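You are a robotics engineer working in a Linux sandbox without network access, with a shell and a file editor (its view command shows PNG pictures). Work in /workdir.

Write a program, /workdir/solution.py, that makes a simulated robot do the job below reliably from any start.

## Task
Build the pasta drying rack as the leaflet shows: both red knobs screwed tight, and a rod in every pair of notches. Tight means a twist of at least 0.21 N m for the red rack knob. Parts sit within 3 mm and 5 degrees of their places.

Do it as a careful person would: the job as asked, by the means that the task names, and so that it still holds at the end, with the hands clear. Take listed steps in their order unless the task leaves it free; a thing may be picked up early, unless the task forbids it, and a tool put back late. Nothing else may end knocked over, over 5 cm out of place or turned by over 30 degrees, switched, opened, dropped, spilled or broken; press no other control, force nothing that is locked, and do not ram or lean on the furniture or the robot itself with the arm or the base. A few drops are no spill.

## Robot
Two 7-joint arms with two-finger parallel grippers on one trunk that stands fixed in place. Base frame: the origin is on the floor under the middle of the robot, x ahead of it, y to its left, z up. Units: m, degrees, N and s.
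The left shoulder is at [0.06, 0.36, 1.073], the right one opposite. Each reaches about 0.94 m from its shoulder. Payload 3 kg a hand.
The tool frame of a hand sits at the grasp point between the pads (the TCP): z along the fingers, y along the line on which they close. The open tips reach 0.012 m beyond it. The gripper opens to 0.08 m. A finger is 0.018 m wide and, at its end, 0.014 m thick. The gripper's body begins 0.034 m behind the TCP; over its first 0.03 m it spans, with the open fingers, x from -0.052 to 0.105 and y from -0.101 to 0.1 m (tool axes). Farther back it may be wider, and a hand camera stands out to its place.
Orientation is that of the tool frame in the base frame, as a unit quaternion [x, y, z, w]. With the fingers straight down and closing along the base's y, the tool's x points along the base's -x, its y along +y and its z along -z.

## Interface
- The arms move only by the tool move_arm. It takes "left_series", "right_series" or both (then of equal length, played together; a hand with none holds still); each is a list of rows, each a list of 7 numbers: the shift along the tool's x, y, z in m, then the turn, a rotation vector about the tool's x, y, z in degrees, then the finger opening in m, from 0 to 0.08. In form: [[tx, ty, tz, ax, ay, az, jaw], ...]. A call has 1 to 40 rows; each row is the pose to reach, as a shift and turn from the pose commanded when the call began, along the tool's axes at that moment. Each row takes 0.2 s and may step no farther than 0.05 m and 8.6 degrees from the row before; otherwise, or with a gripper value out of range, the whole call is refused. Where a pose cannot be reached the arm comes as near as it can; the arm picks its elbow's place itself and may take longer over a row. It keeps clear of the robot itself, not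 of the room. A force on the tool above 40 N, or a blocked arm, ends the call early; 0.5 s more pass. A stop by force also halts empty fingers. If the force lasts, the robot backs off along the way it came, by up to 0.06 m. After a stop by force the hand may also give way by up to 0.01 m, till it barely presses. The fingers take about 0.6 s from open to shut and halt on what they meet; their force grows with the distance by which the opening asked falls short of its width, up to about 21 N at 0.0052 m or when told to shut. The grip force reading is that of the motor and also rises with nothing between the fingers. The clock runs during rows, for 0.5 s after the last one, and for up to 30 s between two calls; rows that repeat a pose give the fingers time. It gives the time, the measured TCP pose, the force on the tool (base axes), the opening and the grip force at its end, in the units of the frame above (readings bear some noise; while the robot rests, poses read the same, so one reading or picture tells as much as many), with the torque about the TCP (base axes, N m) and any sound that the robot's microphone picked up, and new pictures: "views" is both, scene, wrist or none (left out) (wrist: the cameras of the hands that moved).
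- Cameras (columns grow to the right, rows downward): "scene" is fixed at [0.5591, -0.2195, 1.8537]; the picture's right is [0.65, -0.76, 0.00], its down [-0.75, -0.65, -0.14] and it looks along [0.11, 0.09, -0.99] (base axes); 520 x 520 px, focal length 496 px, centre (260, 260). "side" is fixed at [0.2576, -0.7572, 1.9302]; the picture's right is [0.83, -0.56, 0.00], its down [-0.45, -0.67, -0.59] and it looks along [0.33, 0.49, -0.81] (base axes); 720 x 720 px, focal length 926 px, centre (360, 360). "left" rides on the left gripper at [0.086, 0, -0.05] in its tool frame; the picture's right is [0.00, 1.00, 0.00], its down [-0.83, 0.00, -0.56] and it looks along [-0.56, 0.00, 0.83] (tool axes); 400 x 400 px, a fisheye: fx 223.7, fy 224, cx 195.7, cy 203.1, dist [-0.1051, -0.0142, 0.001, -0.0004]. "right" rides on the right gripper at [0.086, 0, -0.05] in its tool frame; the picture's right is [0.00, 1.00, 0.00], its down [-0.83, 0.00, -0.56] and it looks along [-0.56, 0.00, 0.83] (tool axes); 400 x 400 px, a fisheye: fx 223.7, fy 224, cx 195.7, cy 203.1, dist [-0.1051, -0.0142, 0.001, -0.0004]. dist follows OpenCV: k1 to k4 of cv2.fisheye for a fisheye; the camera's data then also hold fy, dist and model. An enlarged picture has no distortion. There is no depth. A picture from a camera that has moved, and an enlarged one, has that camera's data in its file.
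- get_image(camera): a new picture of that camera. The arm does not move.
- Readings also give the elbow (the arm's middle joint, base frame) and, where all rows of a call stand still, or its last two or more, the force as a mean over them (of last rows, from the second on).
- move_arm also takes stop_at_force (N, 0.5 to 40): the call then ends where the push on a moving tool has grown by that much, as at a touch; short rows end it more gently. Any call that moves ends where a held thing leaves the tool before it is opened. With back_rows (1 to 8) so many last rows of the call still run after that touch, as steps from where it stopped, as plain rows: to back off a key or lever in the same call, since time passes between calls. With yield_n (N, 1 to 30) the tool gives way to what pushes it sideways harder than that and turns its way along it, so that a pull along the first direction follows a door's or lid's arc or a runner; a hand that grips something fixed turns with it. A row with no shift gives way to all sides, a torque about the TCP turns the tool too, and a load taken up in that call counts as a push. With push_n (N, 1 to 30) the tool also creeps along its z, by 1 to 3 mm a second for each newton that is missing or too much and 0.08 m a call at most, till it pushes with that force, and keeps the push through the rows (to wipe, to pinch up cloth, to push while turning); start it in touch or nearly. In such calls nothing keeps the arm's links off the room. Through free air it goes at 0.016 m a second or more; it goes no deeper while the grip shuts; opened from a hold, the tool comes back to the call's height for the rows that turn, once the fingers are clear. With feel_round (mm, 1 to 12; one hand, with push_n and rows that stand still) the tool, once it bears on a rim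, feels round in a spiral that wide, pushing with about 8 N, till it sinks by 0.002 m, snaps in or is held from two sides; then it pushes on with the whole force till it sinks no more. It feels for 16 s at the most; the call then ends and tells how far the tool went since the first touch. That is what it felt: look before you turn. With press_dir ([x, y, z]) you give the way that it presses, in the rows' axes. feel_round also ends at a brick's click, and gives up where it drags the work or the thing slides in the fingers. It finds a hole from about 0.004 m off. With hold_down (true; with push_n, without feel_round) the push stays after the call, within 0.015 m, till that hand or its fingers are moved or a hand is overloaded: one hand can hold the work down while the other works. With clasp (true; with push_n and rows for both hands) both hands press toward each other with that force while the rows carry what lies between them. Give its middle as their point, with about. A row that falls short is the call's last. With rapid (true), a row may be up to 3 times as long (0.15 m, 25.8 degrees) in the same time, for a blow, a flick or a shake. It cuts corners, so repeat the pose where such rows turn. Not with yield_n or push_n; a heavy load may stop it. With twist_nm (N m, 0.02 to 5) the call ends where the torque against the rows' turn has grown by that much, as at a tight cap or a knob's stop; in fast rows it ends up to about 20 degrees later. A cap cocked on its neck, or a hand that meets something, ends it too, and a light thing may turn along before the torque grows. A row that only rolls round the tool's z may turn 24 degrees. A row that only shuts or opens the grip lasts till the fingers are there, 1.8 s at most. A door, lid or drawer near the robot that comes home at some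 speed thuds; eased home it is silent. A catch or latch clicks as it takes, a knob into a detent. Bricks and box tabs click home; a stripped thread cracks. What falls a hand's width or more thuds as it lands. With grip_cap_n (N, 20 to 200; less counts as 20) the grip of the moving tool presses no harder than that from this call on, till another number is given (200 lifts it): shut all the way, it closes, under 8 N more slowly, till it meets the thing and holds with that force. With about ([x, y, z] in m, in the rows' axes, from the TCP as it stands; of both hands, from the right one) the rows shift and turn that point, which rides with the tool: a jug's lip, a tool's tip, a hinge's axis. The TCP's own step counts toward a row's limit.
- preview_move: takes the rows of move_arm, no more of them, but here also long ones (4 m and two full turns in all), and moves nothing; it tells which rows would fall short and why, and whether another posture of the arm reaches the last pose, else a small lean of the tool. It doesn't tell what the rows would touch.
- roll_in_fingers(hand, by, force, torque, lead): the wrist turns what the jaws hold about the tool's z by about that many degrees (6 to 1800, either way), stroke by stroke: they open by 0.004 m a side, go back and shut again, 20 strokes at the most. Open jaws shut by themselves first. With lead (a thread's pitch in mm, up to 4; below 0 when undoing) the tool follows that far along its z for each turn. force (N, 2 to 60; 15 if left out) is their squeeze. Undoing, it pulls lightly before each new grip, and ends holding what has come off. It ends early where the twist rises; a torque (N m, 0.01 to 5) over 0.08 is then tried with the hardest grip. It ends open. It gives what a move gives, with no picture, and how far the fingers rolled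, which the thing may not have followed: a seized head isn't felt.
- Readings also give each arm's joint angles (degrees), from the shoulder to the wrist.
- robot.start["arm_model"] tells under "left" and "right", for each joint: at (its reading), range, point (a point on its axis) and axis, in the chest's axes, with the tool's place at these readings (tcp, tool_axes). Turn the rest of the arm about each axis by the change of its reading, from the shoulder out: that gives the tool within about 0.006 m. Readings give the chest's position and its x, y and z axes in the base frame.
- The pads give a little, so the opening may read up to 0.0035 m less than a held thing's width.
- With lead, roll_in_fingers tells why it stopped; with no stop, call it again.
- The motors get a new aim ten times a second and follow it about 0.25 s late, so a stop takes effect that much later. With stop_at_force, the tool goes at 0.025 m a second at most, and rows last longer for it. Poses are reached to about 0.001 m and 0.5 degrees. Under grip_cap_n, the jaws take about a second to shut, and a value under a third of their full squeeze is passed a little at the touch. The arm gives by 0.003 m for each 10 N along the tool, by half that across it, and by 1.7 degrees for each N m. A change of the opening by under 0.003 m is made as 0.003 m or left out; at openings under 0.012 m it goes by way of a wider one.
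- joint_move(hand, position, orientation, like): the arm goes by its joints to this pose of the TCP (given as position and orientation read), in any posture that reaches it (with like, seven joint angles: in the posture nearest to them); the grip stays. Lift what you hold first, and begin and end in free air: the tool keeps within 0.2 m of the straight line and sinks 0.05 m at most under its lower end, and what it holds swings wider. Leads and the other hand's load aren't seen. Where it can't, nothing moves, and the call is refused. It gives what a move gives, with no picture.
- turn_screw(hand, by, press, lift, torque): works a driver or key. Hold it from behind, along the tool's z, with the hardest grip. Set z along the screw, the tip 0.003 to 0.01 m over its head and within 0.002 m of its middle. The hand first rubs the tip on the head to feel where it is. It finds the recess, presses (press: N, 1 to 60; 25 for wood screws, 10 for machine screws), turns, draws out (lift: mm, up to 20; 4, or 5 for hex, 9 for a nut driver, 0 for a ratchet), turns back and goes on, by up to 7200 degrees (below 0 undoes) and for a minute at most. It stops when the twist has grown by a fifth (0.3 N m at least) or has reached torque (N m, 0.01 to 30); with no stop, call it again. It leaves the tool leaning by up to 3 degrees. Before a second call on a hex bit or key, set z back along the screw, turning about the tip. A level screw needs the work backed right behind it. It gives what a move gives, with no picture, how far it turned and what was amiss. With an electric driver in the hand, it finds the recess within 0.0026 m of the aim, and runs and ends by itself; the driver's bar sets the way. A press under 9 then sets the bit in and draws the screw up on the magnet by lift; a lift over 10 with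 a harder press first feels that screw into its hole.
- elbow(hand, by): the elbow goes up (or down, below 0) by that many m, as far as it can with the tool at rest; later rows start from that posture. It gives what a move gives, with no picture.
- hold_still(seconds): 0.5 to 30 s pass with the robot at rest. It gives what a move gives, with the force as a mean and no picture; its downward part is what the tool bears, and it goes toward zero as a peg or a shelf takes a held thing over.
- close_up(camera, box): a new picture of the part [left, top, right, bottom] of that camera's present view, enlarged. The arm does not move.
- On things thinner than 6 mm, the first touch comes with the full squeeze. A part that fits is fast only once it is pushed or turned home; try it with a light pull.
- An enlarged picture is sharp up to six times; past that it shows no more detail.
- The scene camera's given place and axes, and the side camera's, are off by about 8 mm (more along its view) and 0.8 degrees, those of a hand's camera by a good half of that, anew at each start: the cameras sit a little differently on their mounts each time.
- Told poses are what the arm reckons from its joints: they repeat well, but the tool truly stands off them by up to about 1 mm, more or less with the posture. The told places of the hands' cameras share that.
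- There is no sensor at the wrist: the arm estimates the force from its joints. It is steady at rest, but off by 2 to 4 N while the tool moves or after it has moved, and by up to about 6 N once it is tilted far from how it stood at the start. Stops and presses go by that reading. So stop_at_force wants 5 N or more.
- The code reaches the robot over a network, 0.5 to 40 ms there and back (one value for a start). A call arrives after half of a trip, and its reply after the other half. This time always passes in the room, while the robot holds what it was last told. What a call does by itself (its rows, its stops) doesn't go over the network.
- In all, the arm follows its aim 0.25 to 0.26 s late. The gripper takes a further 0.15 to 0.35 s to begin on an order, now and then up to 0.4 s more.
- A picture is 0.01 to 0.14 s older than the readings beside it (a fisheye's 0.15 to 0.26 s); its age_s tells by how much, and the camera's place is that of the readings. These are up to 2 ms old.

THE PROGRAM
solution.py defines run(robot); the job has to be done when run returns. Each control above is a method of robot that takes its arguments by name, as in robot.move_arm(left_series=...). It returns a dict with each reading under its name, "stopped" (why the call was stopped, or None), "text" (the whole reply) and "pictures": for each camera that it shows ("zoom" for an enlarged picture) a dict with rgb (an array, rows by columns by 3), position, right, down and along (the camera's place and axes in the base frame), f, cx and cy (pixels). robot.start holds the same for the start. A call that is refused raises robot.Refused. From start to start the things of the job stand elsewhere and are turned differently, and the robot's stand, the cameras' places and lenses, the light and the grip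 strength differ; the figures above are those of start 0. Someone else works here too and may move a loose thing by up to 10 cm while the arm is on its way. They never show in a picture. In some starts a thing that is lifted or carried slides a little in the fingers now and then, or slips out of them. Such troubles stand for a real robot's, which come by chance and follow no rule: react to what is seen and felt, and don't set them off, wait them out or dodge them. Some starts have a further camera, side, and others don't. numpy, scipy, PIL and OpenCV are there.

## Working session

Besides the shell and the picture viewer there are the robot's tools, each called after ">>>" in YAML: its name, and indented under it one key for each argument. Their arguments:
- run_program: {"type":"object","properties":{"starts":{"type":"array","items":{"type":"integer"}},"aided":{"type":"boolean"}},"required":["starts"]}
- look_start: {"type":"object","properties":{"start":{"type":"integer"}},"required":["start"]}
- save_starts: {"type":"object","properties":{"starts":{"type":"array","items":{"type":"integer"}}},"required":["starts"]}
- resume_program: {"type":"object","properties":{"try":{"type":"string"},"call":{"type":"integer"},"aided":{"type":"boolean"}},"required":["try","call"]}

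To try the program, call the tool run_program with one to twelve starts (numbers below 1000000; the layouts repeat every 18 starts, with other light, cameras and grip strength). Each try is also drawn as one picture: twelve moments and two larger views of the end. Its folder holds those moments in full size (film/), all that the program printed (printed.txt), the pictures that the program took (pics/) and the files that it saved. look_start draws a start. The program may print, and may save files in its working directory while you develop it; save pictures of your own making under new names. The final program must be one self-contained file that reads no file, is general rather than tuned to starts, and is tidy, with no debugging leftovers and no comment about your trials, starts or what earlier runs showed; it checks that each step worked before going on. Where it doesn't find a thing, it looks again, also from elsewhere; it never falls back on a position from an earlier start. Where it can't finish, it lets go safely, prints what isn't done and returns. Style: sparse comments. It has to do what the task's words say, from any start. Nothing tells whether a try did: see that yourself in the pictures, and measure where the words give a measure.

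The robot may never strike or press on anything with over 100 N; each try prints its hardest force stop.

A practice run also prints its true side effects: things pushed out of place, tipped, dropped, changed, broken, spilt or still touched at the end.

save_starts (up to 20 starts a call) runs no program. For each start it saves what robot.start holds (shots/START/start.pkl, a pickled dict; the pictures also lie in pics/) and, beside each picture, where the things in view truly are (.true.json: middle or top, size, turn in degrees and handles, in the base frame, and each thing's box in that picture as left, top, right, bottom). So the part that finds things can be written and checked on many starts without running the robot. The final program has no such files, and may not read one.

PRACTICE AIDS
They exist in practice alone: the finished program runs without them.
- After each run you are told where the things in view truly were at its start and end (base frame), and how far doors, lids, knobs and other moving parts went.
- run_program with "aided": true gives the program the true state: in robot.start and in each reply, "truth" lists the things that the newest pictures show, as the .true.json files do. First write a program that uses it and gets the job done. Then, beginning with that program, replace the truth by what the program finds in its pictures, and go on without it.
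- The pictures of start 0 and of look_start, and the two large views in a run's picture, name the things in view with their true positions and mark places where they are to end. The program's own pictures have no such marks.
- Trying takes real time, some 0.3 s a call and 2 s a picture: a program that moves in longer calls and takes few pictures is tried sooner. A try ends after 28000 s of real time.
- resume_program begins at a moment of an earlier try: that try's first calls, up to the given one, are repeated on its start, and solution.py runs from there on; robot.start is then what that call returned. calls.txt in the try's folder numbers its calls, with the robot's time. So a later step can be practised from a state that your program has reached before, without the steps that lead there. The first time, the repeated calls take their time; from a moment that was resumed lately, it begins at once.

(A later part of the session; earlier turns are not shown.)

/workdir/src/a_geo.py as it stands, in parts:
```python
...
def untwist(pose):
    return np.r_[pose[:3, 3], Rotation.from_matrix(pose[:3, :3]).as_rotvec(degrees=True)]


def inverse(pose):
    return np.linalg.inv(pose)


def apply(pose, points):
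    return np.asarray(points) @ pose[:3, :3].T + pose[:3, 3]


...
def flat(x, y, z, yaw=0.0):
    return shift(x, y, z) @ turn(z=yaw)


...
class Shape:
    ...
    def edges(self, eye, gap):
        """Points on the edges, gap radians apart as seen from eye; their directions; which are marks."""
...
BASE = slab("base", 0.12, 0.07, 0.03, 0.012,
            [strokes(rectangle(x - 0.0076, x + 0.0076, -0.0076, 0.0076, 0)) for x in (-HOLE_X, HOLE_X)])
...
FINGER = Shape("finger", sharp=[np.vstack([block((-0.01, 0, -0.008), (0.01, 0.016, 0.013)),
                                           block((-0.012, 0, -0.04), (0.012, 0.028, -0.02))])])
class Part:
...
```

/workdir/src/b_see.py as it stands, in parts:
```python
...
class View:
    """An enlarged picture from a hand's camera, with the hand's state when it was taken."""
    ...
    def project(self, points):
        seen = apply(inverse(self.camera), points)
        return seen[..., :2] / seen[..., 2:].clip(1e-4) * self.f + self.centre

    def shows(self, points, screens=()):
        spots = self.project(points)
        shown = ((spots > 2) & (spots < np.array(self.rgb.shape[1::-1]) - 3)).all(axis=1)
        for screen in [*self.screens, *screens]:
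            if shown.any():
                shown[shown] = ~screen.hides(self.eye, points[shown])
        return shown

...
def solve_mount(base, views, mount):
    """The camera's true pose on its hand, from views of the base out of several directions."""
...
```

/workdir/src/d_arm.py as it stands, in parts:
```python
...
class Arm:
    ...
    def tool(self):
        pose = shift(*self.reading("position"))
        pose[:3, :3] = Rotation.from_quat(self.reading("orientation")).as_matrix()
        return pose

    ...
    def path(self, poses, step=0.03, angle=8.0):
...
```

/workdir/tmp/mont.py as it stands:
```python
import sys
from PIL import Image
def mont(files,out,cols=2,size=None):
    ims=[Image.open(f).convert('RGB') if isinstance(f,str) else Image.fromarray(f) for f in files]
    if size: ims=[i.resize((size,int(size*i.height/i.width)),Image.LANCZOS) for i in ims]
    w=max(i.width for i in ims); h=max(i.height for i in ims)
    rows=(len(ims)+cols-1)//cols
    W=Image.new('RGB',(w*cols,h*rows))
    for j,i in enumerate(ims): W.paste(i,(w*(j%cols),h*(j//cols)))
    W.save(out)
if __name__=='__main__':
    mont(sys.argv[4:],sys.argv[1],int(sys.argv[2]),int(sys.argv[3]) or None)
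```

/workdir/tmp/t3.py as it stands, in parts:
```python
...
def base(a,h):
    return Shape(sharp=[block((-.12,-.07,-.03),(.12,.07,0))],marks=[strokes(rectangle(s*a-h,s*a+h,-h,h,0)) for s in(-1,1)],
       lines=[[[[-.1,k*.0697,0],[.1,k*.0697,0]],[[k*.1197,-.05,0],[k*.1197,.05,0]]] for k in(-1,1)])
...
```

```bash
cd /workdir; cat src/b_see.py; cat src/d_arm.py; cat dev/bench0.py dev/e5.py
```

```text
# ---------------------------------------------------------------- measuring in pictures

class View:
    """An enlarged picture from a hand's camera, with the hand's state when it was taken."""

    def __init__(self, picture, tool, mount, screens):
        self.rgb, self.f = picture["rgb"], picture["f"]
        self.centre = np.array([picture["cx"], picture["cy"]]) - 0.5
        self.tool, self.camera, self.screens = tool, tool @ mount, screens
        self.blurred = {}

    @property
    def eye(self):
        return self.camera[:3, 3]

    def project(self, points):
        seen = apply(inverse(self.camera), points)
        return seen[..., :2] / seen[..., 2:].clip(1e-4) * self.f + self.centre

    def shows(self, points, screens=()):
        spots = self.project(points)
        shown = ((spots > 2) & (spots < np.array(self.rgb.shape[1::-1]) - 3)).all(axis=1)
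        for screen in [*self.screens, *screens]:
            if shown.any():
                shown[shown] = ~screen.hides(self.eye, points[shown])
        return shown

    def colours(self, points, blur=0.7):
        """Logarithmic colours at an array of points of shape (rows, columns, 3)."""
        level = max(0, round(np.log2(blur / 0.7) * 2))
        if level not in self.blurred:
            self.blurred[level] = np.log(cv2.GaussianBlur(np.float32(self.rgb), (0, 0), 0.7 * 2 ** (level / 2)) + 12)
        spots = np.float32(self.project(points)).clip(-9, 9999)
        return cv2.remap(self.blurred[level], spots[..., 0], spots[..., 1], cv2.INTER_LINEAR,
                         borderMode=cv2.BORDER_REPLICATE)


class Edges:
    """How strongly the pictures change across a part's edges, up to reach to either side."""

    def __init__(self, part, views, reach, screens):
        self.offsets = np.linspace(-reach, reach, 41)
        found = [self.scan(part, view, number, screens) for number, view in enumerate(views)]
        found = [rows for rows in found if rows]
        if not found:
            raise Setback(f"the {part.shape.name} is not in view")
        self.points, self.ways, self.across, self.marks, self.pixel, self.view, self.strength = map(
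            np.concatenate, zip(*found))

    def scan(self, part, view, number, screens):
        points, ways, marks = part.shape.edges(apply(inverse(part.pose), view.eye), 6 / view.f)
        points, ways = apply(part.pose, points), ways @ part.pose[:3, :3].T
        shown = view.shows(points, [part, *screens])
        if shown.sum() < 4:
            return None
        points, ways, marks = points[shown], ways[shown], marks[shown]
        across = unit(np.cross(ways, points - view.eye))
        along = unit(np.cross(points - view.eye, across))
        pixel = (points - view.eye) @ view.camera[:3, 2] / view.f
        half = np.maximum(pixel, self.offsets[1] - self.offsets[0])[:, None, None]
        line = points[:, None] + self.offsets[:, None] * across[:, None]
        blur = 0.7 * np.median(half[:, 0, 0] / pixel)
        change = sum(side * view.colours(line + half * (side * across + slide * along)[:, None], blur)
                     for side in (-1, 1) for slide in (-1.5, 0, 1.5)) / 3
        return points, ways, across, marks, pixel, np.full(len(points), number), np.linalg.norm(change, axis=2)

    def slopes(self, frame):
        """How far each point moves across its edge for a small twist in frame."""
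        points, across = apply(inverse(frame), self.points), self.across @ frame[:3, :3]
        return np.c_[across, np.radians(np.cross(points, across))]

    def peaks(self):
        """The offset of the likeliest edge at each point, and how clear that edge is (0 to 1)."""
        before, here, after = self.strength[:, :-2], self.strength[:, 1:-1], self.strength[:, 2:]
        nearness = np.exp(-1.5 * (self.offsets[1:-1] / self.offsets[-1]) ** 2)
        worth = np.where((here >= before) & (here > after), here * nearness, 0)
        pick = np.arange(len(worth)), worth.argmax(axis=1)
        bend = (before[pick] - 2 * here[pick] + after[pick]).clip(max=-1e-9)
        between = (0.5 * (before[pick] - after[pick]) / bend).clip(-0.5, 0.5)
        clear = np.where(worth[pick] > 0, here[pick] ** 2 / (here[pick] ** 2 + 0.06 ** 2), 0)
        return self.offsets[1:-1][pick[1]] + between * (self.offsets[1] - self.offsets[0]), clear


def search_step(edges, slopes, spread, moved):
    """The twist that brings most edge points onto strong changes, by repeated random draws."""
    reach, count = edges.offsets[-1], len(edges.offsets)
    worth = np.float32(edges.strength / (edges.strength + 0.15))
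    worth = cv2.GaussianBlur(worth, (5, 1), 0.8) - worth.mean(axis=1, keepdims=True)
    worth[:, [0, -1]] = 0
    rows = np.arange(len(worth))[::max(1, len(worth) // 400)]
    scaled = slopes[rows] * spread
    cover = np.linalg.inv(np.eye(6) + scaled.T @ scaled / len(rows) / (reach / 3.5) ** 2)
    mean = np.zeros(6)
    for draws in (3000, 600, 400, 300):
        tries = np.vstack([mean, mean + RANDOM.standard_normal((draws, 6)) @ np.linalg.cholesky(cover).T])
        index = np.rint((tries @ scaled.T / reach + 1) * (count - 1) / 2).clip(0, count - 1).astype(int)
        score = worth[rows, index].mean(axis=1) - 0.002 * ((tries + moved / spread) ** 2).sum(axis=1)
        best = tries[np.argsort(-score)[:12]]
        mean, cover = best[0], 0.3 * np.cov(best.T) + 0.06 * cover
    return mean * spread


def settle_step(edges, slopes, spread, moved):
    offsets, clear = edges.peaks()
    noise = np.hypot(0.00015, 0.5 * edges.pixel)
    step = np.zeros(6)
    for _ in range(6):
        weights = clear / (1 + ((offsets - slopes @ step) / noise) ** 2) / (3 * noise) ** 2
        step = np.linalg.solve(slopes.T @ (slopes * weights[:, None]) + np.diag(spread ** -2),
                               slopes.T @ (weights * offsets) - moved / spread ** 2)
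    return step


def fit(part, views, spread, frame=None, screens=()):
    """The part as the views show it, and the share of its edges that they bear out.

    spread tells how far it may be off: three shifts and three turns in frame, by default
    the base's axes at the part's middle.
    """
    frame = shift(*part.middle) if frame is None else frame
    spread, moved = np.maximum(spread, [1e-5] * 3 + [1e-3] * 3), np.zeros(6)
    edges = Edges(part, views, 0.001, screens)
    fine = max(0.0007, 2.5 * np.median(edges.pixel))
    reach = 3 * np.percentile(np.linalg.norm(edges.slopes(frame) * spread, axis=1), 85)
    stages = [(search_step, reach / 2.5 ** i) for i in range(5) if reach / 2.5 ** i > fine]
    placed = part
    for step, width in stages + [(settle_step, 1.4 * fine), (settle_step, fine), (settle_step, fine)]:
        edges = Edges(placed, views, width, screens)
        moved = moved + step(edges, edges.slopes(shift(*frame[:3, :3] @ moved[:3]) @ frame), spread, moved)
        placed = Part(part.shape, frame @ twist(moved) @ inverse(frame) @ part.pose)
    return placed, backing(placed, views, screens)


def backing(part, views, screens=(), marks_only=False):
    edges = Edges(part, views, 0.001, screens)
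    edges = Edges(part, views, max(0.001, 3 * np.median(edges.pixel)), screens)
    offsets, clear = edges.peaks()
    hits = clear * (np.abs(offsets) < np.maximum(0.0004, edges.pixel))
    if marks_only:
        hits = hits[edges.marks]
    return hits.mean() if len(hits) else 0.0


def solve_mount(base, views, mount):
    """The camera's true pose on its hand, from views of the base out of several directions."""
    sights = []
    for view in views:
        seen, _ = fit(base, [view], [0.007, 0.007, 0.004, 0.4, 0.4, 1.5])
        edges = Edges(seen, [view], 0.0012, ())
        offsets, clear = edges.peaks()
        planes = unit(np.cross(edges.ways, edges.points + offsets[:, None] * edges.across - view.eye))
        keep = clear > 0.5
        sights.append((inverse(view.tool), apply(inverse(seen.pose), edges.points[keep]),
                       planes[keep] @ view.camera[:3, :3]))

    def misses(change):
        pose, camera = base.pose @ flat(*change[6:]), inverse(mount @ twist(change[:6]))
        return [(apply(camera @ back @ pose, points) * planes).sum(axis=1) for back, points, planes in sights]

    sizes, change = np.array([0.004] * 3 + [0.4] * 3 + [0.01] * 3 + [2]), np.zeros(10)
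    for softness in (0.003, 0.0003):
        change = least_squares(lambda c: np.concatenate(misses(c) + [0.0003 * c / sizes]), change,
                               x_scale=sizes, loss="cauchy", f_scale=softness).x
    worst = max(np.median(np.abs(miss)) if len(miss) else np.inf for miss in misses(change))
    return mount @ twist(change[:6]), base.pose @ flat(*change[6:]), worst


# ---------------------------------------------------------------- the arms

DOWN = np.diag([-1.0, 1.0, -1.0, 1.0])
HAND = np.vstack([
    skin((-0.02, -0.099, -0.062), (0.02, 0.099, -0.034), 0.012),
    skin((-0.028, -0.101, -0.11), (0.028, 0.101, -0.07), 0.018),
    skin((-0.032, 0.04, -0.15), (0.032, 0.095, -0.11), 0.018),
    skin((-0.053, -0.02, -0.088), (-0.026, 0.02, -0.046), 0.014),
    skin((0.03, -0.006, -0.095), (0.09, 0.006, -0.068), 0.014),
    apply(shift(0.086, 0, -0.05) @ turn(y=-34), skin((-0.013, -0.013, -0.026), (0.013, 0.013, 0), 0.013)),
    *[ring(0.047, z, 18) for z in np.arange(-0.11, -0.3, -0.02)]])
FINGER_POINTS = np.array([(x * wide, y * thick, z) for x in (-1, -0.5, 0, 0.5, 1) for y in (0, 0.5, 1)
                          for z, wide, thick in [(0.012, 0.009, 0.014), (0.006, 0.009, 0.015), (0, 0.009, 0.016),
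                                                 (-0.008, 0.009, 0.019), (-0.02, 0.011, 0.026)]])
WRIST = 0.06 * unit(skin((-1, -1, -1), (1, 1, 1), 0.5))


def hand_pose(point, yaw, lean=0.0, roll=0.0):
    """Fingers down at yaw; lean tips them away from the camera's side, roll about the camera's direction."""
    return flat(*point, yaw) @ turn(y=-lean) @ turn(x=roll) @ DOWN


class Arm:
    def __init__(self, bench, side):
        self.bench, self.side, self.sign = bench, side, 1 if side == "left" else -1
        start = bench.robot.start
        chest = np.array(start["chest position"])
        self.shoulder = chest + np.array(start["arm_model"][side]["point"][0]) @ np.array(start["chest axes"])
        self.lens = start["pictures"][side]
        camera = shift(*self.lens["position"])
        camera[:3, :3] = Rotation.from_matrix(np.c_[self.lens["right"], self.lens["down"], self.lens["along"]]).as_matrix()
        self.mount = inverse(self.tool) @ camera
        self.opening = self.gap
        self.load = self.grasp = None

    def reading(self, name):
        return self.bench.readings[f"{self.side}_{name}"]

    @property
    def tool(self):
        pose = shift(*self.reading("position"))
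        pose[:3, :3] = Rotation.from_quat(self.reading("orientation")).as_matrix()
        return pose

    @property
    def gap(self):
        return self.reading("finger_gap")

    @property
    def carried(self):
        return Part(self.load.shape, self.tool @ self.grasp)

    def bearing(self, point):
        return heading(point - self.shoulder)

    def wrist(self, tool):
        axis = tool[:3, 2]
        hub = tool[:3, 3] - 0.207 * axis
        back = self.shoulder - hub
        return hub + 0.088 * unit(back - (back @ axis) * axis)

    def slack(self, tool):
        """How much farther the arm could stretch at this pose."""
        return 0.719 - np.linalg.norm(self.wrist(tool) - self.shoulder)

    def coordinates(self, tool):
        """Position, swing and spin of the tool; the spin is unwound about the middle of the last joint's range."""
        axis = np.cross([0, 0, -1.0], tool[:3, 2])
        swing = unit(axis) * np.degrees(np.arctan2(np.linalg.norm(axis), -tool[2, 2]))
        middle = self.bearing(tool[:3, 3]) - 45 * self.sign
        spin = heading((turn(*-swing) @ tool @ DOWN)[:3, 0])
        return np.r_[tool[:3, 3], swing, middle + (spin - middle + 180) % 360 - 180]

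    def winding(self, tool):
        return abs(self.coordinates(tool)[6] - self.bearing(tool[:3, 3]) + 45 * self.sign)

    def reaches(self, tool, slack=0.008):
        return self.slack(tool) > slack and self.winding(tool) < 152

    def path(self, poses, step=0.03, angle=8.0):
        rows = []
        for one, other in itertools.pairwise(map(self.coordinates, poses)):
            change = other - one
            count = max(np.linalg.norm(change[:3]) / step, (np.linalg.norm(change[3:6]) + abs(change[6])) / angle)
            for c in np.linspace(one, other, max(1, int(np.ceil(count))) + 1)[1:]:
                rows.append(shift(*c[:3]) @ turn(*c[3:6]) @ turn(z=c[6]) @ DOWN)
        return rows

    def series(self, rows):
        back = inverse(self.tool)
        return {f"{self.side}_series": [[*map(float, untwist(back @ row)), float(self.opening)] for row in rows]}

    def body(self, tool, opening):
        finger = FINGER_POINTS + (0, opening / 2, 0)
        return np.vstack([apply(tool, np.vstack([finger, finger * (1, -1, 1), HAND])), WRIST + self.wrist(tool)])

    def possible(self, poses):
        """Whether the robot itself finds that it can go along these poses."""
        rows = self.path([self.tool, *poses], 0.1, 45)
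        return len(rows) > 40 or "short" not in self.bench.call("preview_move", **self.series(rows))["text"]

    def move(self, *poses, step=0.03, angle=8.0, **options):
        """Straight moves; tells whether a touch that was asked for ended them."""
        rows = self.path([self.tool, *poses], step, angle)
        for first in range(0, len(rows), 40):
            reply = self.bench.call("move_arm", **self.series(rows[first:first + 40]), **options)
            if reply["stopped"] and "as much as was asked" in reply["stopped"]:
                return True
            if reply["stopped"] or "out of reach" in reply["text"]:
                raise Setback(f"{self.side} hand: {reply['stopped'] or 'out of reach'}")
        return False

    def grip(self, opening):
        self.opening = opening
        self.bench.call("move_arm", **self.series([self.tool]))
        return self.gap

    def rest(self):
        self.bench.call("hold_still", seconds=0.5)

    def fisheye(self, points):
        seen = apply(inverse(self.tool @ self.mount), points)
        angle = np.arctan2(np.hypot(seen[:, 0], seen[:, 1]), seen[:, 2]).clip(max=0.9)
        radius = angle * np.polyval([*self.lens["dist"][::-1], 1], angle ** 2) * self.lens["f"]
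        return unit(seen[:, :2]) * radius[:, None] + (self.lens["cx"], self.lens["cy"])

    def look(self, points=None, margin=6):
        """An enlarged picture of these points, or a wide one."""
        centre = np.array([self.lens["cx"], self.lens["cy"]])
        widest = 0.56 * self.lens["f"]
        half = widest
        if points is not None:
            spots = self.fisheye(np.atleast_2d(points))
            half = np.clip(np.ptp(spots, axis=0).max() / 2 + margin, 30, widest)
            room = 0.72 * self.lens["f"] - half
            centre = centre + ((spots.min(axis=0) + spots.max(axis=0)) / 2 - centre).clip(-room, room)
        reply = self.bench.call("close_up", camera=self.side, box=[*map(float, centre - half), *map(float, centre + half)])
        fingers = [Part(FINGER, self.tool @ turn(z=side) @ shift(y=self.gap / 2)) for side in (0, 180)]
        return View(reply["pictures"]["zoom"], self.tool, self.mount, fingers)

    def vantage(self, point, distance, yaw, lean=0.0, roll=0.0):
        """The tool pose whose camera looks straight at point."""
        tool = hand_pose((0, 0, 0), yaw, lean, roll)
        return shift(*(point - apply(tool @ self.mount, (0, 0, distance)))) @ tool


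import pickle
np.set_printoptions(suppress=True, linewidth=200, precision=4)
class Bench0:
    def __init__(self, robot):
        self.robot, self.readings, self.log = robot, robot.start, []
        self.left, self.right = Arm(self, "left"), Arm(self, "right")
    def call(self, name, **a):
        reply = getattr(self.robot, name)(**a)
        if "left_position" in reply: self.readings = reply
        self.reply = reply
        if name not in ('close_up','preview_move','hold_still','get_image') and self.verbose:
            h = a.get('hand') or ('left' if 'left_series' in a else 'right')
            print(name, h[0], {k:v for k,v in a.items() if 'series' not in k}, 't',reply['clock'], reply[h+'_position'], 'F', reply[h+'_contact_force'], 'T', reply[h+'_torque'], 'gap', reply[h+'_finger_gap'], reply[h+'_grasp_force'])
            for l in reply['text'].split('\n'):
                if not l.startswith(('left_','right_','chest','clock','left joints','right joints','stops so')): print('   >>', l[:230])
        return reply
    verbose = True
    def truth(self, name):
        return [t for t in self.robot.get_image(camera='scene').get('truth',[]) if name in t['name']]
    def keep(self, tag, v):
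        self.log.append(dict(tag=tag, pic=dict(rgb=v.rgb,f=v.f,cx=v.centre[0]+.5,cy=v.centre[1]+.5), tool=v.tool, mount=inverse(v.tool)@v.camera, screens=[s.pose for s in v.screens])); return v
def run(robot):
    b = Bench0(robot)
    try: main(b, robot)
    except Setback as e: print('SETBACK', e)
    pickle.dump(b.log, open('log.pkl','wb'))
def main(b, robot):
    b.verbose=False
    T={}
    for t in robot.start['truth']: T.setdefault(t['name'],[]).append(t)
    L,R=b.left,b.right
    for a in (L,R):
        p=a.tool[:3,3]; a.move(hand_pose((min(p[0],.6),p[1],1.07),0))
    R.move(hand_pose((.5,-.45,1.07),0))
    for y in (.45,.25,.05):
        L.move(L.vantage(np.array([.76,y,.74]),.39,-170,-34)); L.rest()
        b.keep('L',L.look())
    B=np.array(T['pasta rack base'][0]['centre'])+[0,0,.015]; base=Part(BASE,flat(*B,T['pasta rack base'][0]['yaw']))
    for arm in (L,R):
        az=arm.bearing(B); s=arm.sign
        if arm is R:
            L.move(hand_pose((.5,.45,1.07),0))
            for y in (-.45,-.25):
                R.move(R.vantage(np.array([.76,y,.74]),.39,170,-34)); R.rest(); b.keep('R',R.look())
        for yaw,lean in [(-180,-36),(-90,0),(0,10)]:
            p=arm.vantage(B,.36,az+s*yaw,lean); p[2,3]=max(p[2,3],1.0)
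            while not arm.reaches(p,.015): p=shift(*-.01*unit(B-arm.shoulder)*[1,1,0])@p
            arm.move(p); arm.rest()
            b.keep('cal'+arm.side,arm.look(base.corners))
            print(arm.reading('joint angles'))
```

```bash
cd /workdir; sed -i 's/self.opening = self.gap$/self.opening = min(self.gap, 0.08)/' src/d_arm.py; grep -n "self.opening = " src/d_arm.py; head -c 2500 tmp/all.txt; python3 - <<'E'
import pickle,sys
sys.path.insert(0,'tmp')
from mont import mont
L=pickle.load(open('runs/008_start0/log.pkl','rb'))
print([ (e['tag'],e['pic']['rgb'].shape,e['pic']['f']) for e in L])
mont([e['pic']['rgb'] for e in L if e['tag'] in 'LR'],'tmp/a.png',3,600)
E
```

```text
33:        self.opening = min(self.gap, 0.08)
114:        self.opening = opening
===== 0 ['scene', 'right', 'left', 'side'] [0.6358, 0.1705, 1.0586] [0.4454, -0.2725, 1.0633] [-0.0, 0.0, 1.073]
scene [ 0.5591 -0.2195  1.8537] [ 0.1091  0.0943 -0.9895] 496.5 (520, 520, 3)
   drying rod [0.669, -0.424, 0.76] [0.015, 0.015, 0.233] -165.0 90 [0.751, 0.768] {}
   drying rod [0.697, -0.416, 0.76] [0.015, 0.015, 0.233] 15.0 90 [0.751, 0.768] {}
   drying rod [0.727, -0.409, 0.76] [0.015, 0.015, 0.233] -165.0 90 [0.751, 0.768] {}
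   drying rod [0.756, -0.401, 0.76] [0.015, 0.015, 0.233] -165.0 90 [0.751, 0.768] {}
   drying rod [0.785, -0.393, 0.76] [0.015, 0.015, 0.233] -165.0 90 [0.751, 0.768] {}
   drying rod [0.814, -0.386, 0.76] [0.015, 0.015, 0.233] -165.0 90 [0.751, 0.768] {}
   drying rod [0.842, -0.378, 0.76] [0.015, 0.015, 0.233] 15.0 90 [0.751, 0.768] {}
   drying rod [0.872, -0.37, 0.76] [0.015, 0.015, 0.233] -165.0 90 [0.751, 0.768] {}
   notched rail [0.732, 0.366, 0.765] [0.026, 0.244, 0.018] 94.0 0 [0.756, 0.774] {}
   notched rail [0.757, 0.292, 0.765] [0.026, 0.244, 0.018] -94.0 0 [0.756, 0.774] {}
   pasta rack base [0.736, -0.028, 0.755] [0.24, 0.14, 0.03] 82.0 0 [0.74, 0.77] {}
   pasta rack parts board [0.757, 0.28, 0.752] [0.2, 0.27, 0.024] -94.0 0 [0.74, 0.764] {}
   pasta rack upright [0.768, 0.219, 0.843] [0.022, 0.022, 0.199] -94.0 0 [0.744, 0.943] {}
   pasta rack upright [0.837, 0.214, 0.843] [0.022, 0.022, 0.199] -94.0 0 [0.744, 0.943] {}
   red rack knob [0.683, 0.143, 0.751] [0.029, 0.029, 0.022] 153.0 180 [0.74, 0.762] {}
   red rack knob [0.752, 0.152, 0.753] [0.029, 0.029, 0.022] -162.0 90 [0.734, 0.772] {}
===== 1 ['scene', 'right', 'left', 'side'] [0.6324, 0.2949, 1.0895] [0.5539, -0.2631, 1.0616] [0.0002, -0.0001, 1.0729]
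scene [ 0.5614 -0.0862  1.8402] [ 0.2188  0.1233 -0.9679] 585.3 (520, 520, 3)
   drying rod [0.667, -0.202, 0.76] [0.015, 0.015, 0.233] 170.0 90 [0.751, 0.768] {}
   drying rod [0.695, -0.207, 0.76] [0.015, 0.015, 0.233] -10.0 90 [0.751, 0.768] {}
   drying rod [0.726, -0.212, 0.76] [0.015, 0.015, 0.233] 170.0 90 [0.751, 0.768] {}
   drying rod [0.755, -0.217, 0.76] [0.015, 0.015, 0.233] 170.0 90 [0.751, 0.768] {}
   drying rod [0.785, -0.222, 0.76] [0.015, 0.015, 0.233] 170.0 90 [0.751, 0.768] {}
   drying rod [0.814, -0.227, 0.76] [0.015, 0.015, 0.233] 170.0 90 [0.751, 0.768] {}
   drying rod [0.843, -0.232, 0.76] [0.015, 0.015, 0.233] -10.0 90 [0.751, 0.768] {}
   drying rod [0.874, -0.237, 0.76] [0.015, 0.015, 0.233] 170.0 90 [0.751, 0.768] {}
   notched rail [0.789, 0.441, 0.765] [0.[('L', (400, 400, 3), 240.0), ('L', (400, 400, 3), 240.0), ('L', (400, 400, 3), 240.0), ('calleft', (400, 400, 3), 446.0), ('calleft', (400, 400, 3), 490.1), ('calleft', (400, 400, 3), 436.4), ('R', (400, 400, 3), 240.0), ('R', (400, 400, 3), 240.0), ('calright', (400, 400, 3), 439.8), ('calright', (400, 400, 3), 474.4), ('calright', (400, 400, 3), 422.6)]
```

View /workdir/tmp/a.png

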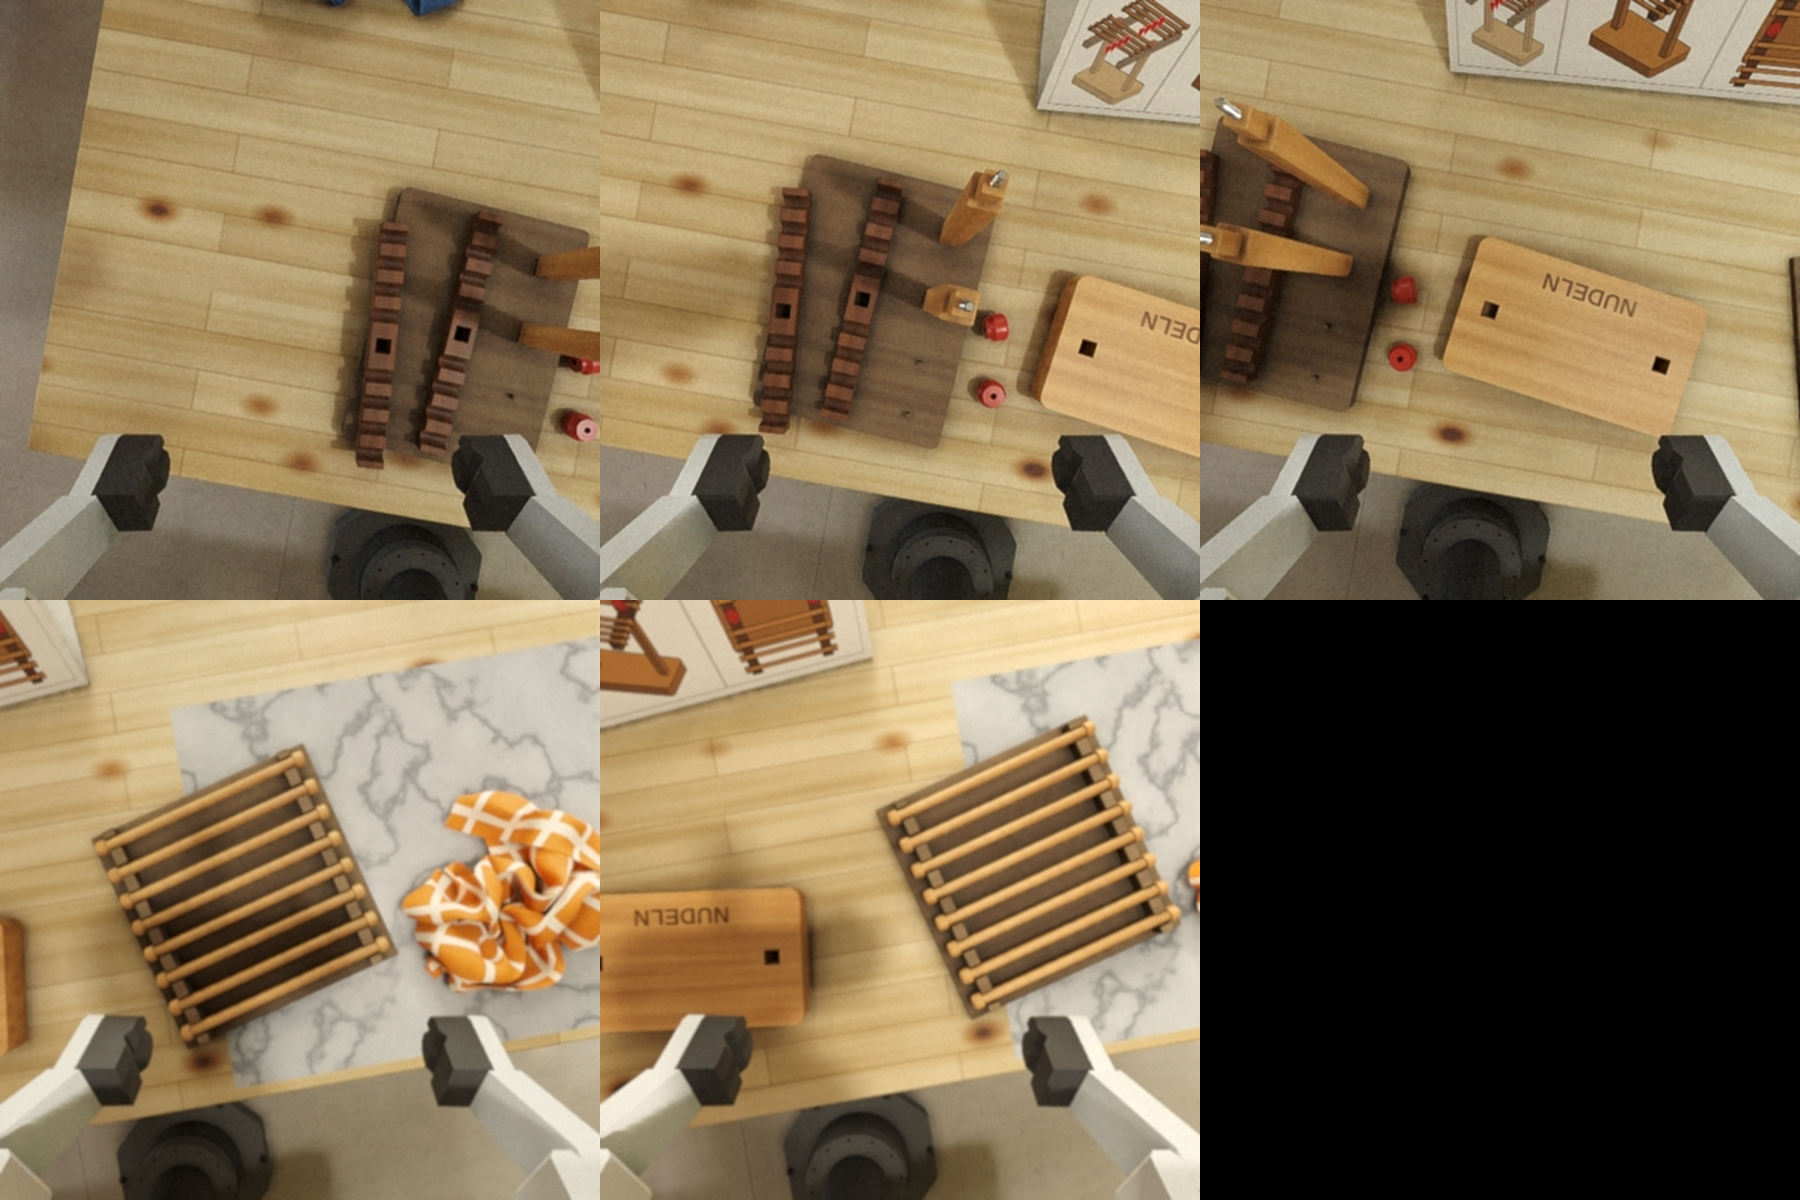

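```bash
cd /workdir; cat > dev/lib.py <<'E'
import pickle, json, glob, sys, time, os
sys.path.insert(0,'/workdir/tmp')
from mont import mont
for f in sorted(glob.glob('/workdir/src/[a-z]_*.py')): exec(compile(open(f).read(), f, 'exec'))
np.set_printoptions(suppress=True, linewidth=200, precision=4)
def views_of(path):
    out=[]
    for e in pickle.load(open(path,'rb')):
        if 'pic' not in e: continue
        v=View(e['pic'],e['tool'],e['mount'],[Part(FINGER,p) for p in e['screens']]); v.tag=e['tag']; v.mount=e['mount']; v.entry=e; out.append(v)
    return out
def truth_of(start):
    T={}
    j=json.load(open(f'/workdir/shots/{start}/pics/000_scene.true.json'))
    for t in (j if isinstance(j,list) else j['things']): T.setdefault(t['name'],[]).append(t)
    return T
def overlay(view, parts, scale=2, screens=None, colours=None):
    im=cv2.resize(view.rgb,None,fx=scale,fy=scale,interpolation=cv2.INTER_CUBIC)
    for k,p in enumerate(parts):
        pts,w,m=p.shape.edges(apply(inverse(p.pose),view.eye),3/view.f)
        pts=apply(p.pose,pts); ok=view.shows(pts,parts if screens is None else [p,*screens])
        c=(colours or [(0,255,0),(0,255,255),(255,0,255),(60,60,255)]); c=c[k%len(c)]
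        for u in (view.project(pts[ok])+.5)*scale-.5:
            x,y=np.rint(u).astype(int)
            if 0<=x<im.shape[1] and 0<=y<im.shape[0]: im[y,x]=c
    return im
E
python3 - <<'E'
import json
j=json.load(open('/workdir/shots/0/pics/000_scene.true.json'))
print(type(j), j.keys() if isinstance(j,dict) else ''); print(json.dumps(j)[:900])
E
cat > tmp/t6.py <<'E'
exec(open('/workdir/dev/lib.py').read())
ims=[]
for s in (0,1,2,3,4,5,7,8):
    V=views_of(f'runs/008_start{s}/log.pkl'); T=truth_of(s)
    b=T['pasta rack base'][0]; base=Part(BASE,flat(*(np.array(b['centre'])+[0,0,.015]),b['yaw']))
    for side in ('left','right'):
        vs=[v for v in V if v.tag=='cal'+side]
        t=time.time()
        m,p,w=solve_mount(base,vs,vs[0].mount)
        print(s,side,untwist(inverse(vs[0].mount)@m)*[1e3,1e3,1e3,1,1,1],untwist(inverse(base.pose)@p)*[1e3,1e3,1e3,1,1,1],round(w*1e3,2),round(time.time()-t,2))
        for v in vs: v.camera=v.tool@m
        if s in (0,5): ims+=[overlay(v,[Part(BASE,p)],1.5) for v in vs]
mont(ims,'tmp/a.png',4,500)
E
python3 tmp/t6.py
```

```text
<class 'dict'> dict_keys(['time_s', 'things'])
{"time_s": 0.0, "things": [{"name": "pasta rack base", "centre": [0.736, -0.028, 0.755], "size": [0.24, 0.14, 0.03], "yaw": 82.0, "tilt": 0, "foot_top_z": [0.74, 0.77], "box": [202, 148, 316, 265]}, {"name": "pasta rack upright", "centre": [0.837, 0.214, 0.843], "size": [0.022, 0.022, 0.199], "yaw": -94.0, "tilt": 0, "foot_top_z": [0.744, 0.943], "box": [192, 65, 214, 113]}, {"name": "notched rail", "centre": [0.732, 0.366, 0.765], "size": [0.026, 0.244, 0.018], "yaw": 94.0, "tilt": 0, "foot_top_z": [0.756, 0.774], "box": [92, 54, 166, 144]}, {"name": "pasta rack upright", "centre": [0.768, 0.219, 0.843], "size": [0.022, 0.022, 0.199], "yaw": -94.0, "tilt":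 0, "foot_top_z": [0.744, 0.943], "box": [167, 89, 193, 133]}, {"name": "notched rail", "centre": [0.757, 0.292, 0.765], "size": [0.026, 0.244, 0.018], "yaw": -94.0, "tilt": 0, "foot_top_z": [0.756, 0.774], "box": [117, 70, 195, 152]},
0 left [-4.8783 -4.6486  0.6559 -0.1786  0.1587 -0.1943] [ 0.3974 -0.5075  0.031   0.      0.      0.337 ] 0.2 0.21
0 right [ 2.9936  0.4293 -4.15    0.17    0.1626 -0.0751] [ 1.4418 -0.5007 -0.4559  0.      0.      0.2409] 0.17 0.19
1 left [-4.523  -1.7849  3.4591 -0.1969  0.0823  0.1899] [0.0818 0.0131 0.2992 0.     0.     0.2038] 0.19 0.17
1 right [-1.5192  1.1548  4.5665  0.1052 -0.292   0.8949] [-0.0179 -0.7079 -2.2613  0.      0.     -0.2059] 0.15 0.17
2 left [  1.6906  -1.3415 -12.0854  -0.3512  -0.0701   0.5248] [ 0.7267  0.4568 -0.646   0.      0.     -0.763 ] 0.23 0.18
2 right [ 1.6947 -1.3649  5.7914  0.3282 -0.0026 -0.5487] [ 0.3731  0.2248 -0.595   0.      0.     -0.1175] 0.12 0.18
3 left [ 4.3453  2.721  -6.0007 -0.3614 -0.5983  0.4812] [-0.0174  0.4861  1.3077  0.      0.     -0.2883] 0.28 0.18
3 right [-4.2317  0.6216 -1.2287  0.1931 -0.0792  0.1907] [ 1.278   0.3091 -0.4033  0.      0.      0.2713] 0.15 0.17
4 left [ 0.078  -2.7182 -0.5908  0.1146  0.308  -0.1481] [ 0.4633  0.0406 -1.1736  0.      0.      0.681 ] 0.18 0.17
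4 right [2.7561 6.3902 5.8651 0.1452 0.1623 0.2366] [ 0.028  -0.7396  0.7818  0.      0.      0.4219] 0.16 0.17
5 left [-4.0084 -1.2421 -1.2682  0.2794  0.2357 -0.1017] [-0.7761 -0.59    1.7263  0.      0.      0.6823] 0.19 0.17
5 right [-6.0046  1.9451  1.874  -0.0043  0.5903 -1.1529] [-0.8989 -0.8561 -0.6952  0.      0.      1.3777] 0.3 0.18
7 left [ 1.6965 -5.2971  3.1169  0.1504 -0.2841  0.3565] [ 0.1914  0.7698 -0.9163  0.      0.     -0.5101] 0.21 0.18
7 right [-1.5259  2.1858 -7.4881  0.3514 -0.0068 -0.2988] [0.5879 0.7535 0.367  0.     0.     0.05  ] 0.17 0.19
8 left [-6.4214  2.3304  3.0509  0.1382  0.3303 -0.9488] [ 0.9876  0.0887 -1.6477  0.      0.      0.8879] 0.31 0.18
8 right [-1.1308  3.3856 -4.4559 -0.0702 -0.1735  0.7137] [ 0.9717 -0.6704 -0.7426  0.      0.     -0.7591] 0.2 0.2
```

```bash
cd /workdir; ls dev src; ls -la tmp/a.png
```

```text
dev:
bench0.py
e1.py
e2.py
e3.py
e4.py
e5.py
lib.py
x0.py

src:
a_geo.py
b_see.py
d_arm.py
-rw-r--r-- 1 agent agent 3650067 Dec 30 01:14 tmp/a.png
```

View /workdir/tmp/a.png

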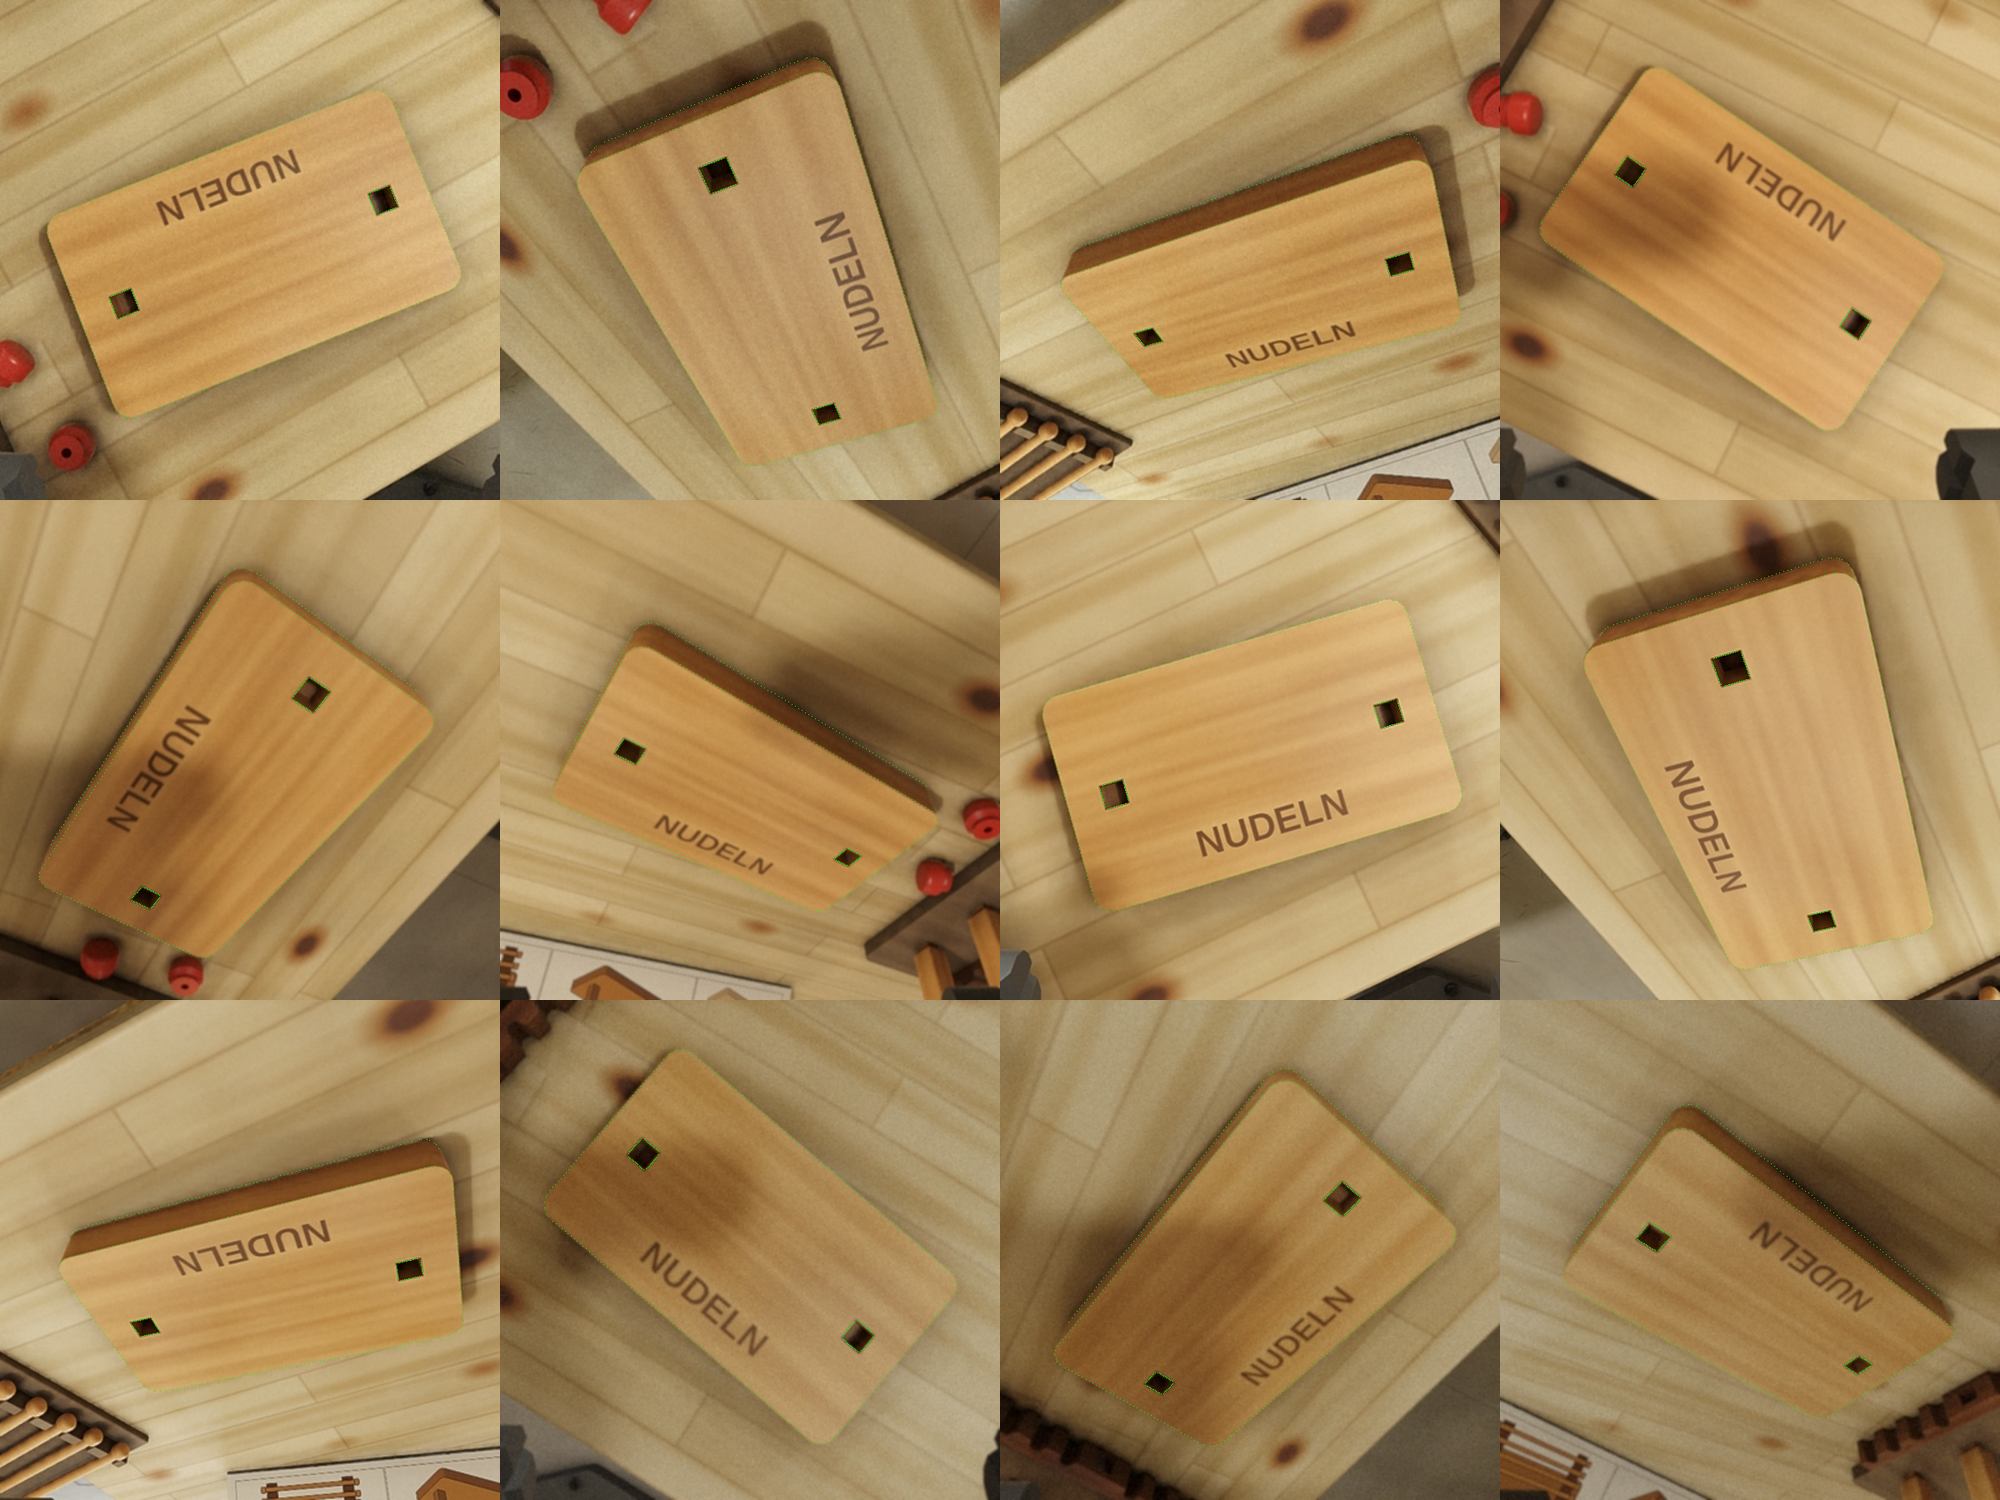

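```bash
cd /workdir; cat > tmp/t7.py <<'E'
exec(open('/workdir/dev/lib.py').read())
for s in range(18):
    T=truth_of(s); f=lambda t:'(%d,%d,%d y%d t%d)'%(*np.rint(np.array(t['centre'])*1000),t['yaw'],t['tilt'])
    st=pickle.load(open(f'shots/{s}/start.pkl','rb'))
    print(s,'B',*map(f,T['pasta rack base']),'P',*map(f,T.get('pasta rack parts board',[])),'U',*['(%d,%d)'%tuple(np.array(t['centre'][:2])*1000) for t in T['pasta rack upright']],'R',*map(f,T['notched rail']),'K',*map(f,T['red rack knob']),'rod',np.mean([t['centre'] for t in T['drying rod']],axis=0)[:2].round(2),T['drying rod'][0]['yaw']%180, np.round(st['chest position'],3))
E
python3 tmp/t7.py
```

```text
0 B (736,-28,755 y82 t0) P (757,280,752 y-94 t0) U (837,214) (768,219) R (732,366,765 y94 t0) (757,292,765 y-94 t0) K (683,143,751 y153 t180) (752,152,753 y-162 t90) rod [ 0.77 -0.4 ] 15.0 [-0.     0.     1.073]
1 B (749,98,755 y105 t0) P U (845,344) (779,368) R (809,495,765 y-110 t0) (789,441,765 y-110 t0) K (671,324,751 y94 t180) (744,314,753 y-23 t90) rod [ 0.77 -0.22] 170.0 [ 0.    -0.     1.073]
2 B (790,103,755 y-3 t0) P U (789,264) (719,265) R (705,395,765 y-91 t0) (705,337,765 y-91 t0) K (644,183,751 y-28 t180) (626,293,767 y-125 t0) rod [ 0.76 -0.33] 178.0 [0.    0.    1.073]
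3 B (801,142,755 y-42 t0) P U (810,384) (742,398) R (739,546,765 y90 t0) (697,480,765 y-102 t0) K (695,330,751 y-32 t180) (698,432,767 y65 t0) rod [ 0.77 -0.18] 172.0 [0.    0.    1.073]
4 B (789,89,755 y-95 t0) P (748,374,752 y-88 t0) U (835,317) (765,314) R (697,433,765 y-91 t0) (748,386,765 y-88 t0) K (682,276,767 y27 t0) (625,292,767 y98 t0) rod [ 0.77 -0.31] 170.0 [0.    0.    1.073]
5 B (726,48,755 y-99 t0) P (783,378,752 y-99 t0) U (857,305) (788,316) R (795,447,765 y-99 t0) (737,263,753 y-101 t90) K (693,344,767 y-122 t0) (605,363,751 y-57 t180) rod [ 0.77 -0.29] 14.0 [ 0.    -0.     1.073]
6 B (734,121,755 y-137 t0) P U (854,374) (784,373) R (768,503,765 y-90 t0) (705,453,765 y93 t0) K (677,292,751 y-148 t180) (664,373,767 y-90 t0) rod [ 0.77 -0.24] 179.0 [-0.     0.     1.073]
7 B (738,110,755 y-164 t0) P (770,380,752 y-90 t0) U (855,320) (785,320) R (850,508,753 y-79 t90) (684,401,765 y79 t0) K (667,294,767 y78 t0) (776,242,751 y157 t180) rod [ 0.77 -0.27] 0.0 [-0.    -0.     1.073]
8 B (766,-6,755 y-146 t0) P (773,320,752 y-88 t0) U (860,263) (790,261) R (690,445,749 y95 t0) (773,332,765 y-88 t0) K (715,184,753 y139 t90) (654,235,767 y18 t0) rod [ 0.77 -0.32] 0.0 [0.    0.    1.073]
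9 B (781,-1,755 y48 t0) P (738,320,752 y-95 t0) U (818,253) (748,259) R (822,434,749 y-98 t0) (638,423,765 y9 t0) K (700,254,767 y32 t0) (644,192,751 y10 t180) rod [ 0.77 -0.35] 5.0 [0.    0.    1.073]
10 B (781,-66,755 y138 t0) P (751,282,752 y-90 t0) U (836,222) (766,222) R (835,370,765 y73 t0) (751,294,765 y-90 t0) K (701,221,767 y-90 t0) (785,142,751 y62 t180) rod [ 0.77 -0.37] 177.0 [ 0.    -0.     1.073]
11 B (783,102,755 y27 t0) P U (855,370) (785,370) R (770,500,765 y-90 t0) (770,442,765 y-90 t0) K (720,370,767 y-90 t0) (637,380,767 y78 t0) rod [ 0.77 -0.23] 179.0 [-0.     0.     1.073]
12 B (756,21,755 y-110 t0) P U (855,320) (785,320) R (765,486,764 y73 t18) (786,391,765 y-93 t0) K (726,241,751 y106 t180) (599,311,751 y-18 t180) rod [ 0.77 -0.27] 0.0 [ 0.    -0.     1.073]
13 B (785,88,755 y-30 t0) P (770,430,752 y-90 t0) U (855,370) (785,370) R (797,514,765 y76 t0) (770,442,765 y-90 t0) K (821,288,751 y164 t180) (622,323,751 y-113 t0) rod [ 0.77 -0.25] 1.0 [-0.    -0.     1.073]
14 B (783,-31,755 y157 t0) P U (820,222) (750,220) R (753,370,765 y-99 t0) (734,292,765 y-89 t0) K (685,219,767 y-89 t0) (630,217,767 y-89 t0) rod [ 0.77 -0.37] 1.0 [-0.     0.     1.073]
15 B (806,81,755 y140 t0) P U (854,318) (784,324) R (780,455,765 y-95 t0) (775,397,765 y-95 t0) K (658,363,767 y74 t0) (781,266,753 y-138 t90) rod [ 0.77 -0.3 ] 174.0 [-0.     0.     1.073]
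16 B (705,31,755 y-35 t0) P (762,372,752 y-88 t0) U (849,314) (779,312) R (760,442,765 y-88 t0) (761,384,765 y-88 t0) K (829,235,751 y-156 t180) (675,212,753 y50 t90) rod [ 0.77 -0.28] 0.0 [-0.    -0.     1.073]
17 B (734,119,755 y-8 t0) P U (820,314) (750,317) R (811,436,765 y87 t0) (664,375,765 y90 t0) K (697,297,767 y-26 t0) (633,298,767 y62 t0) rod [ 0.77 -0.28] 1.0 [0.    0.    1.073]
```

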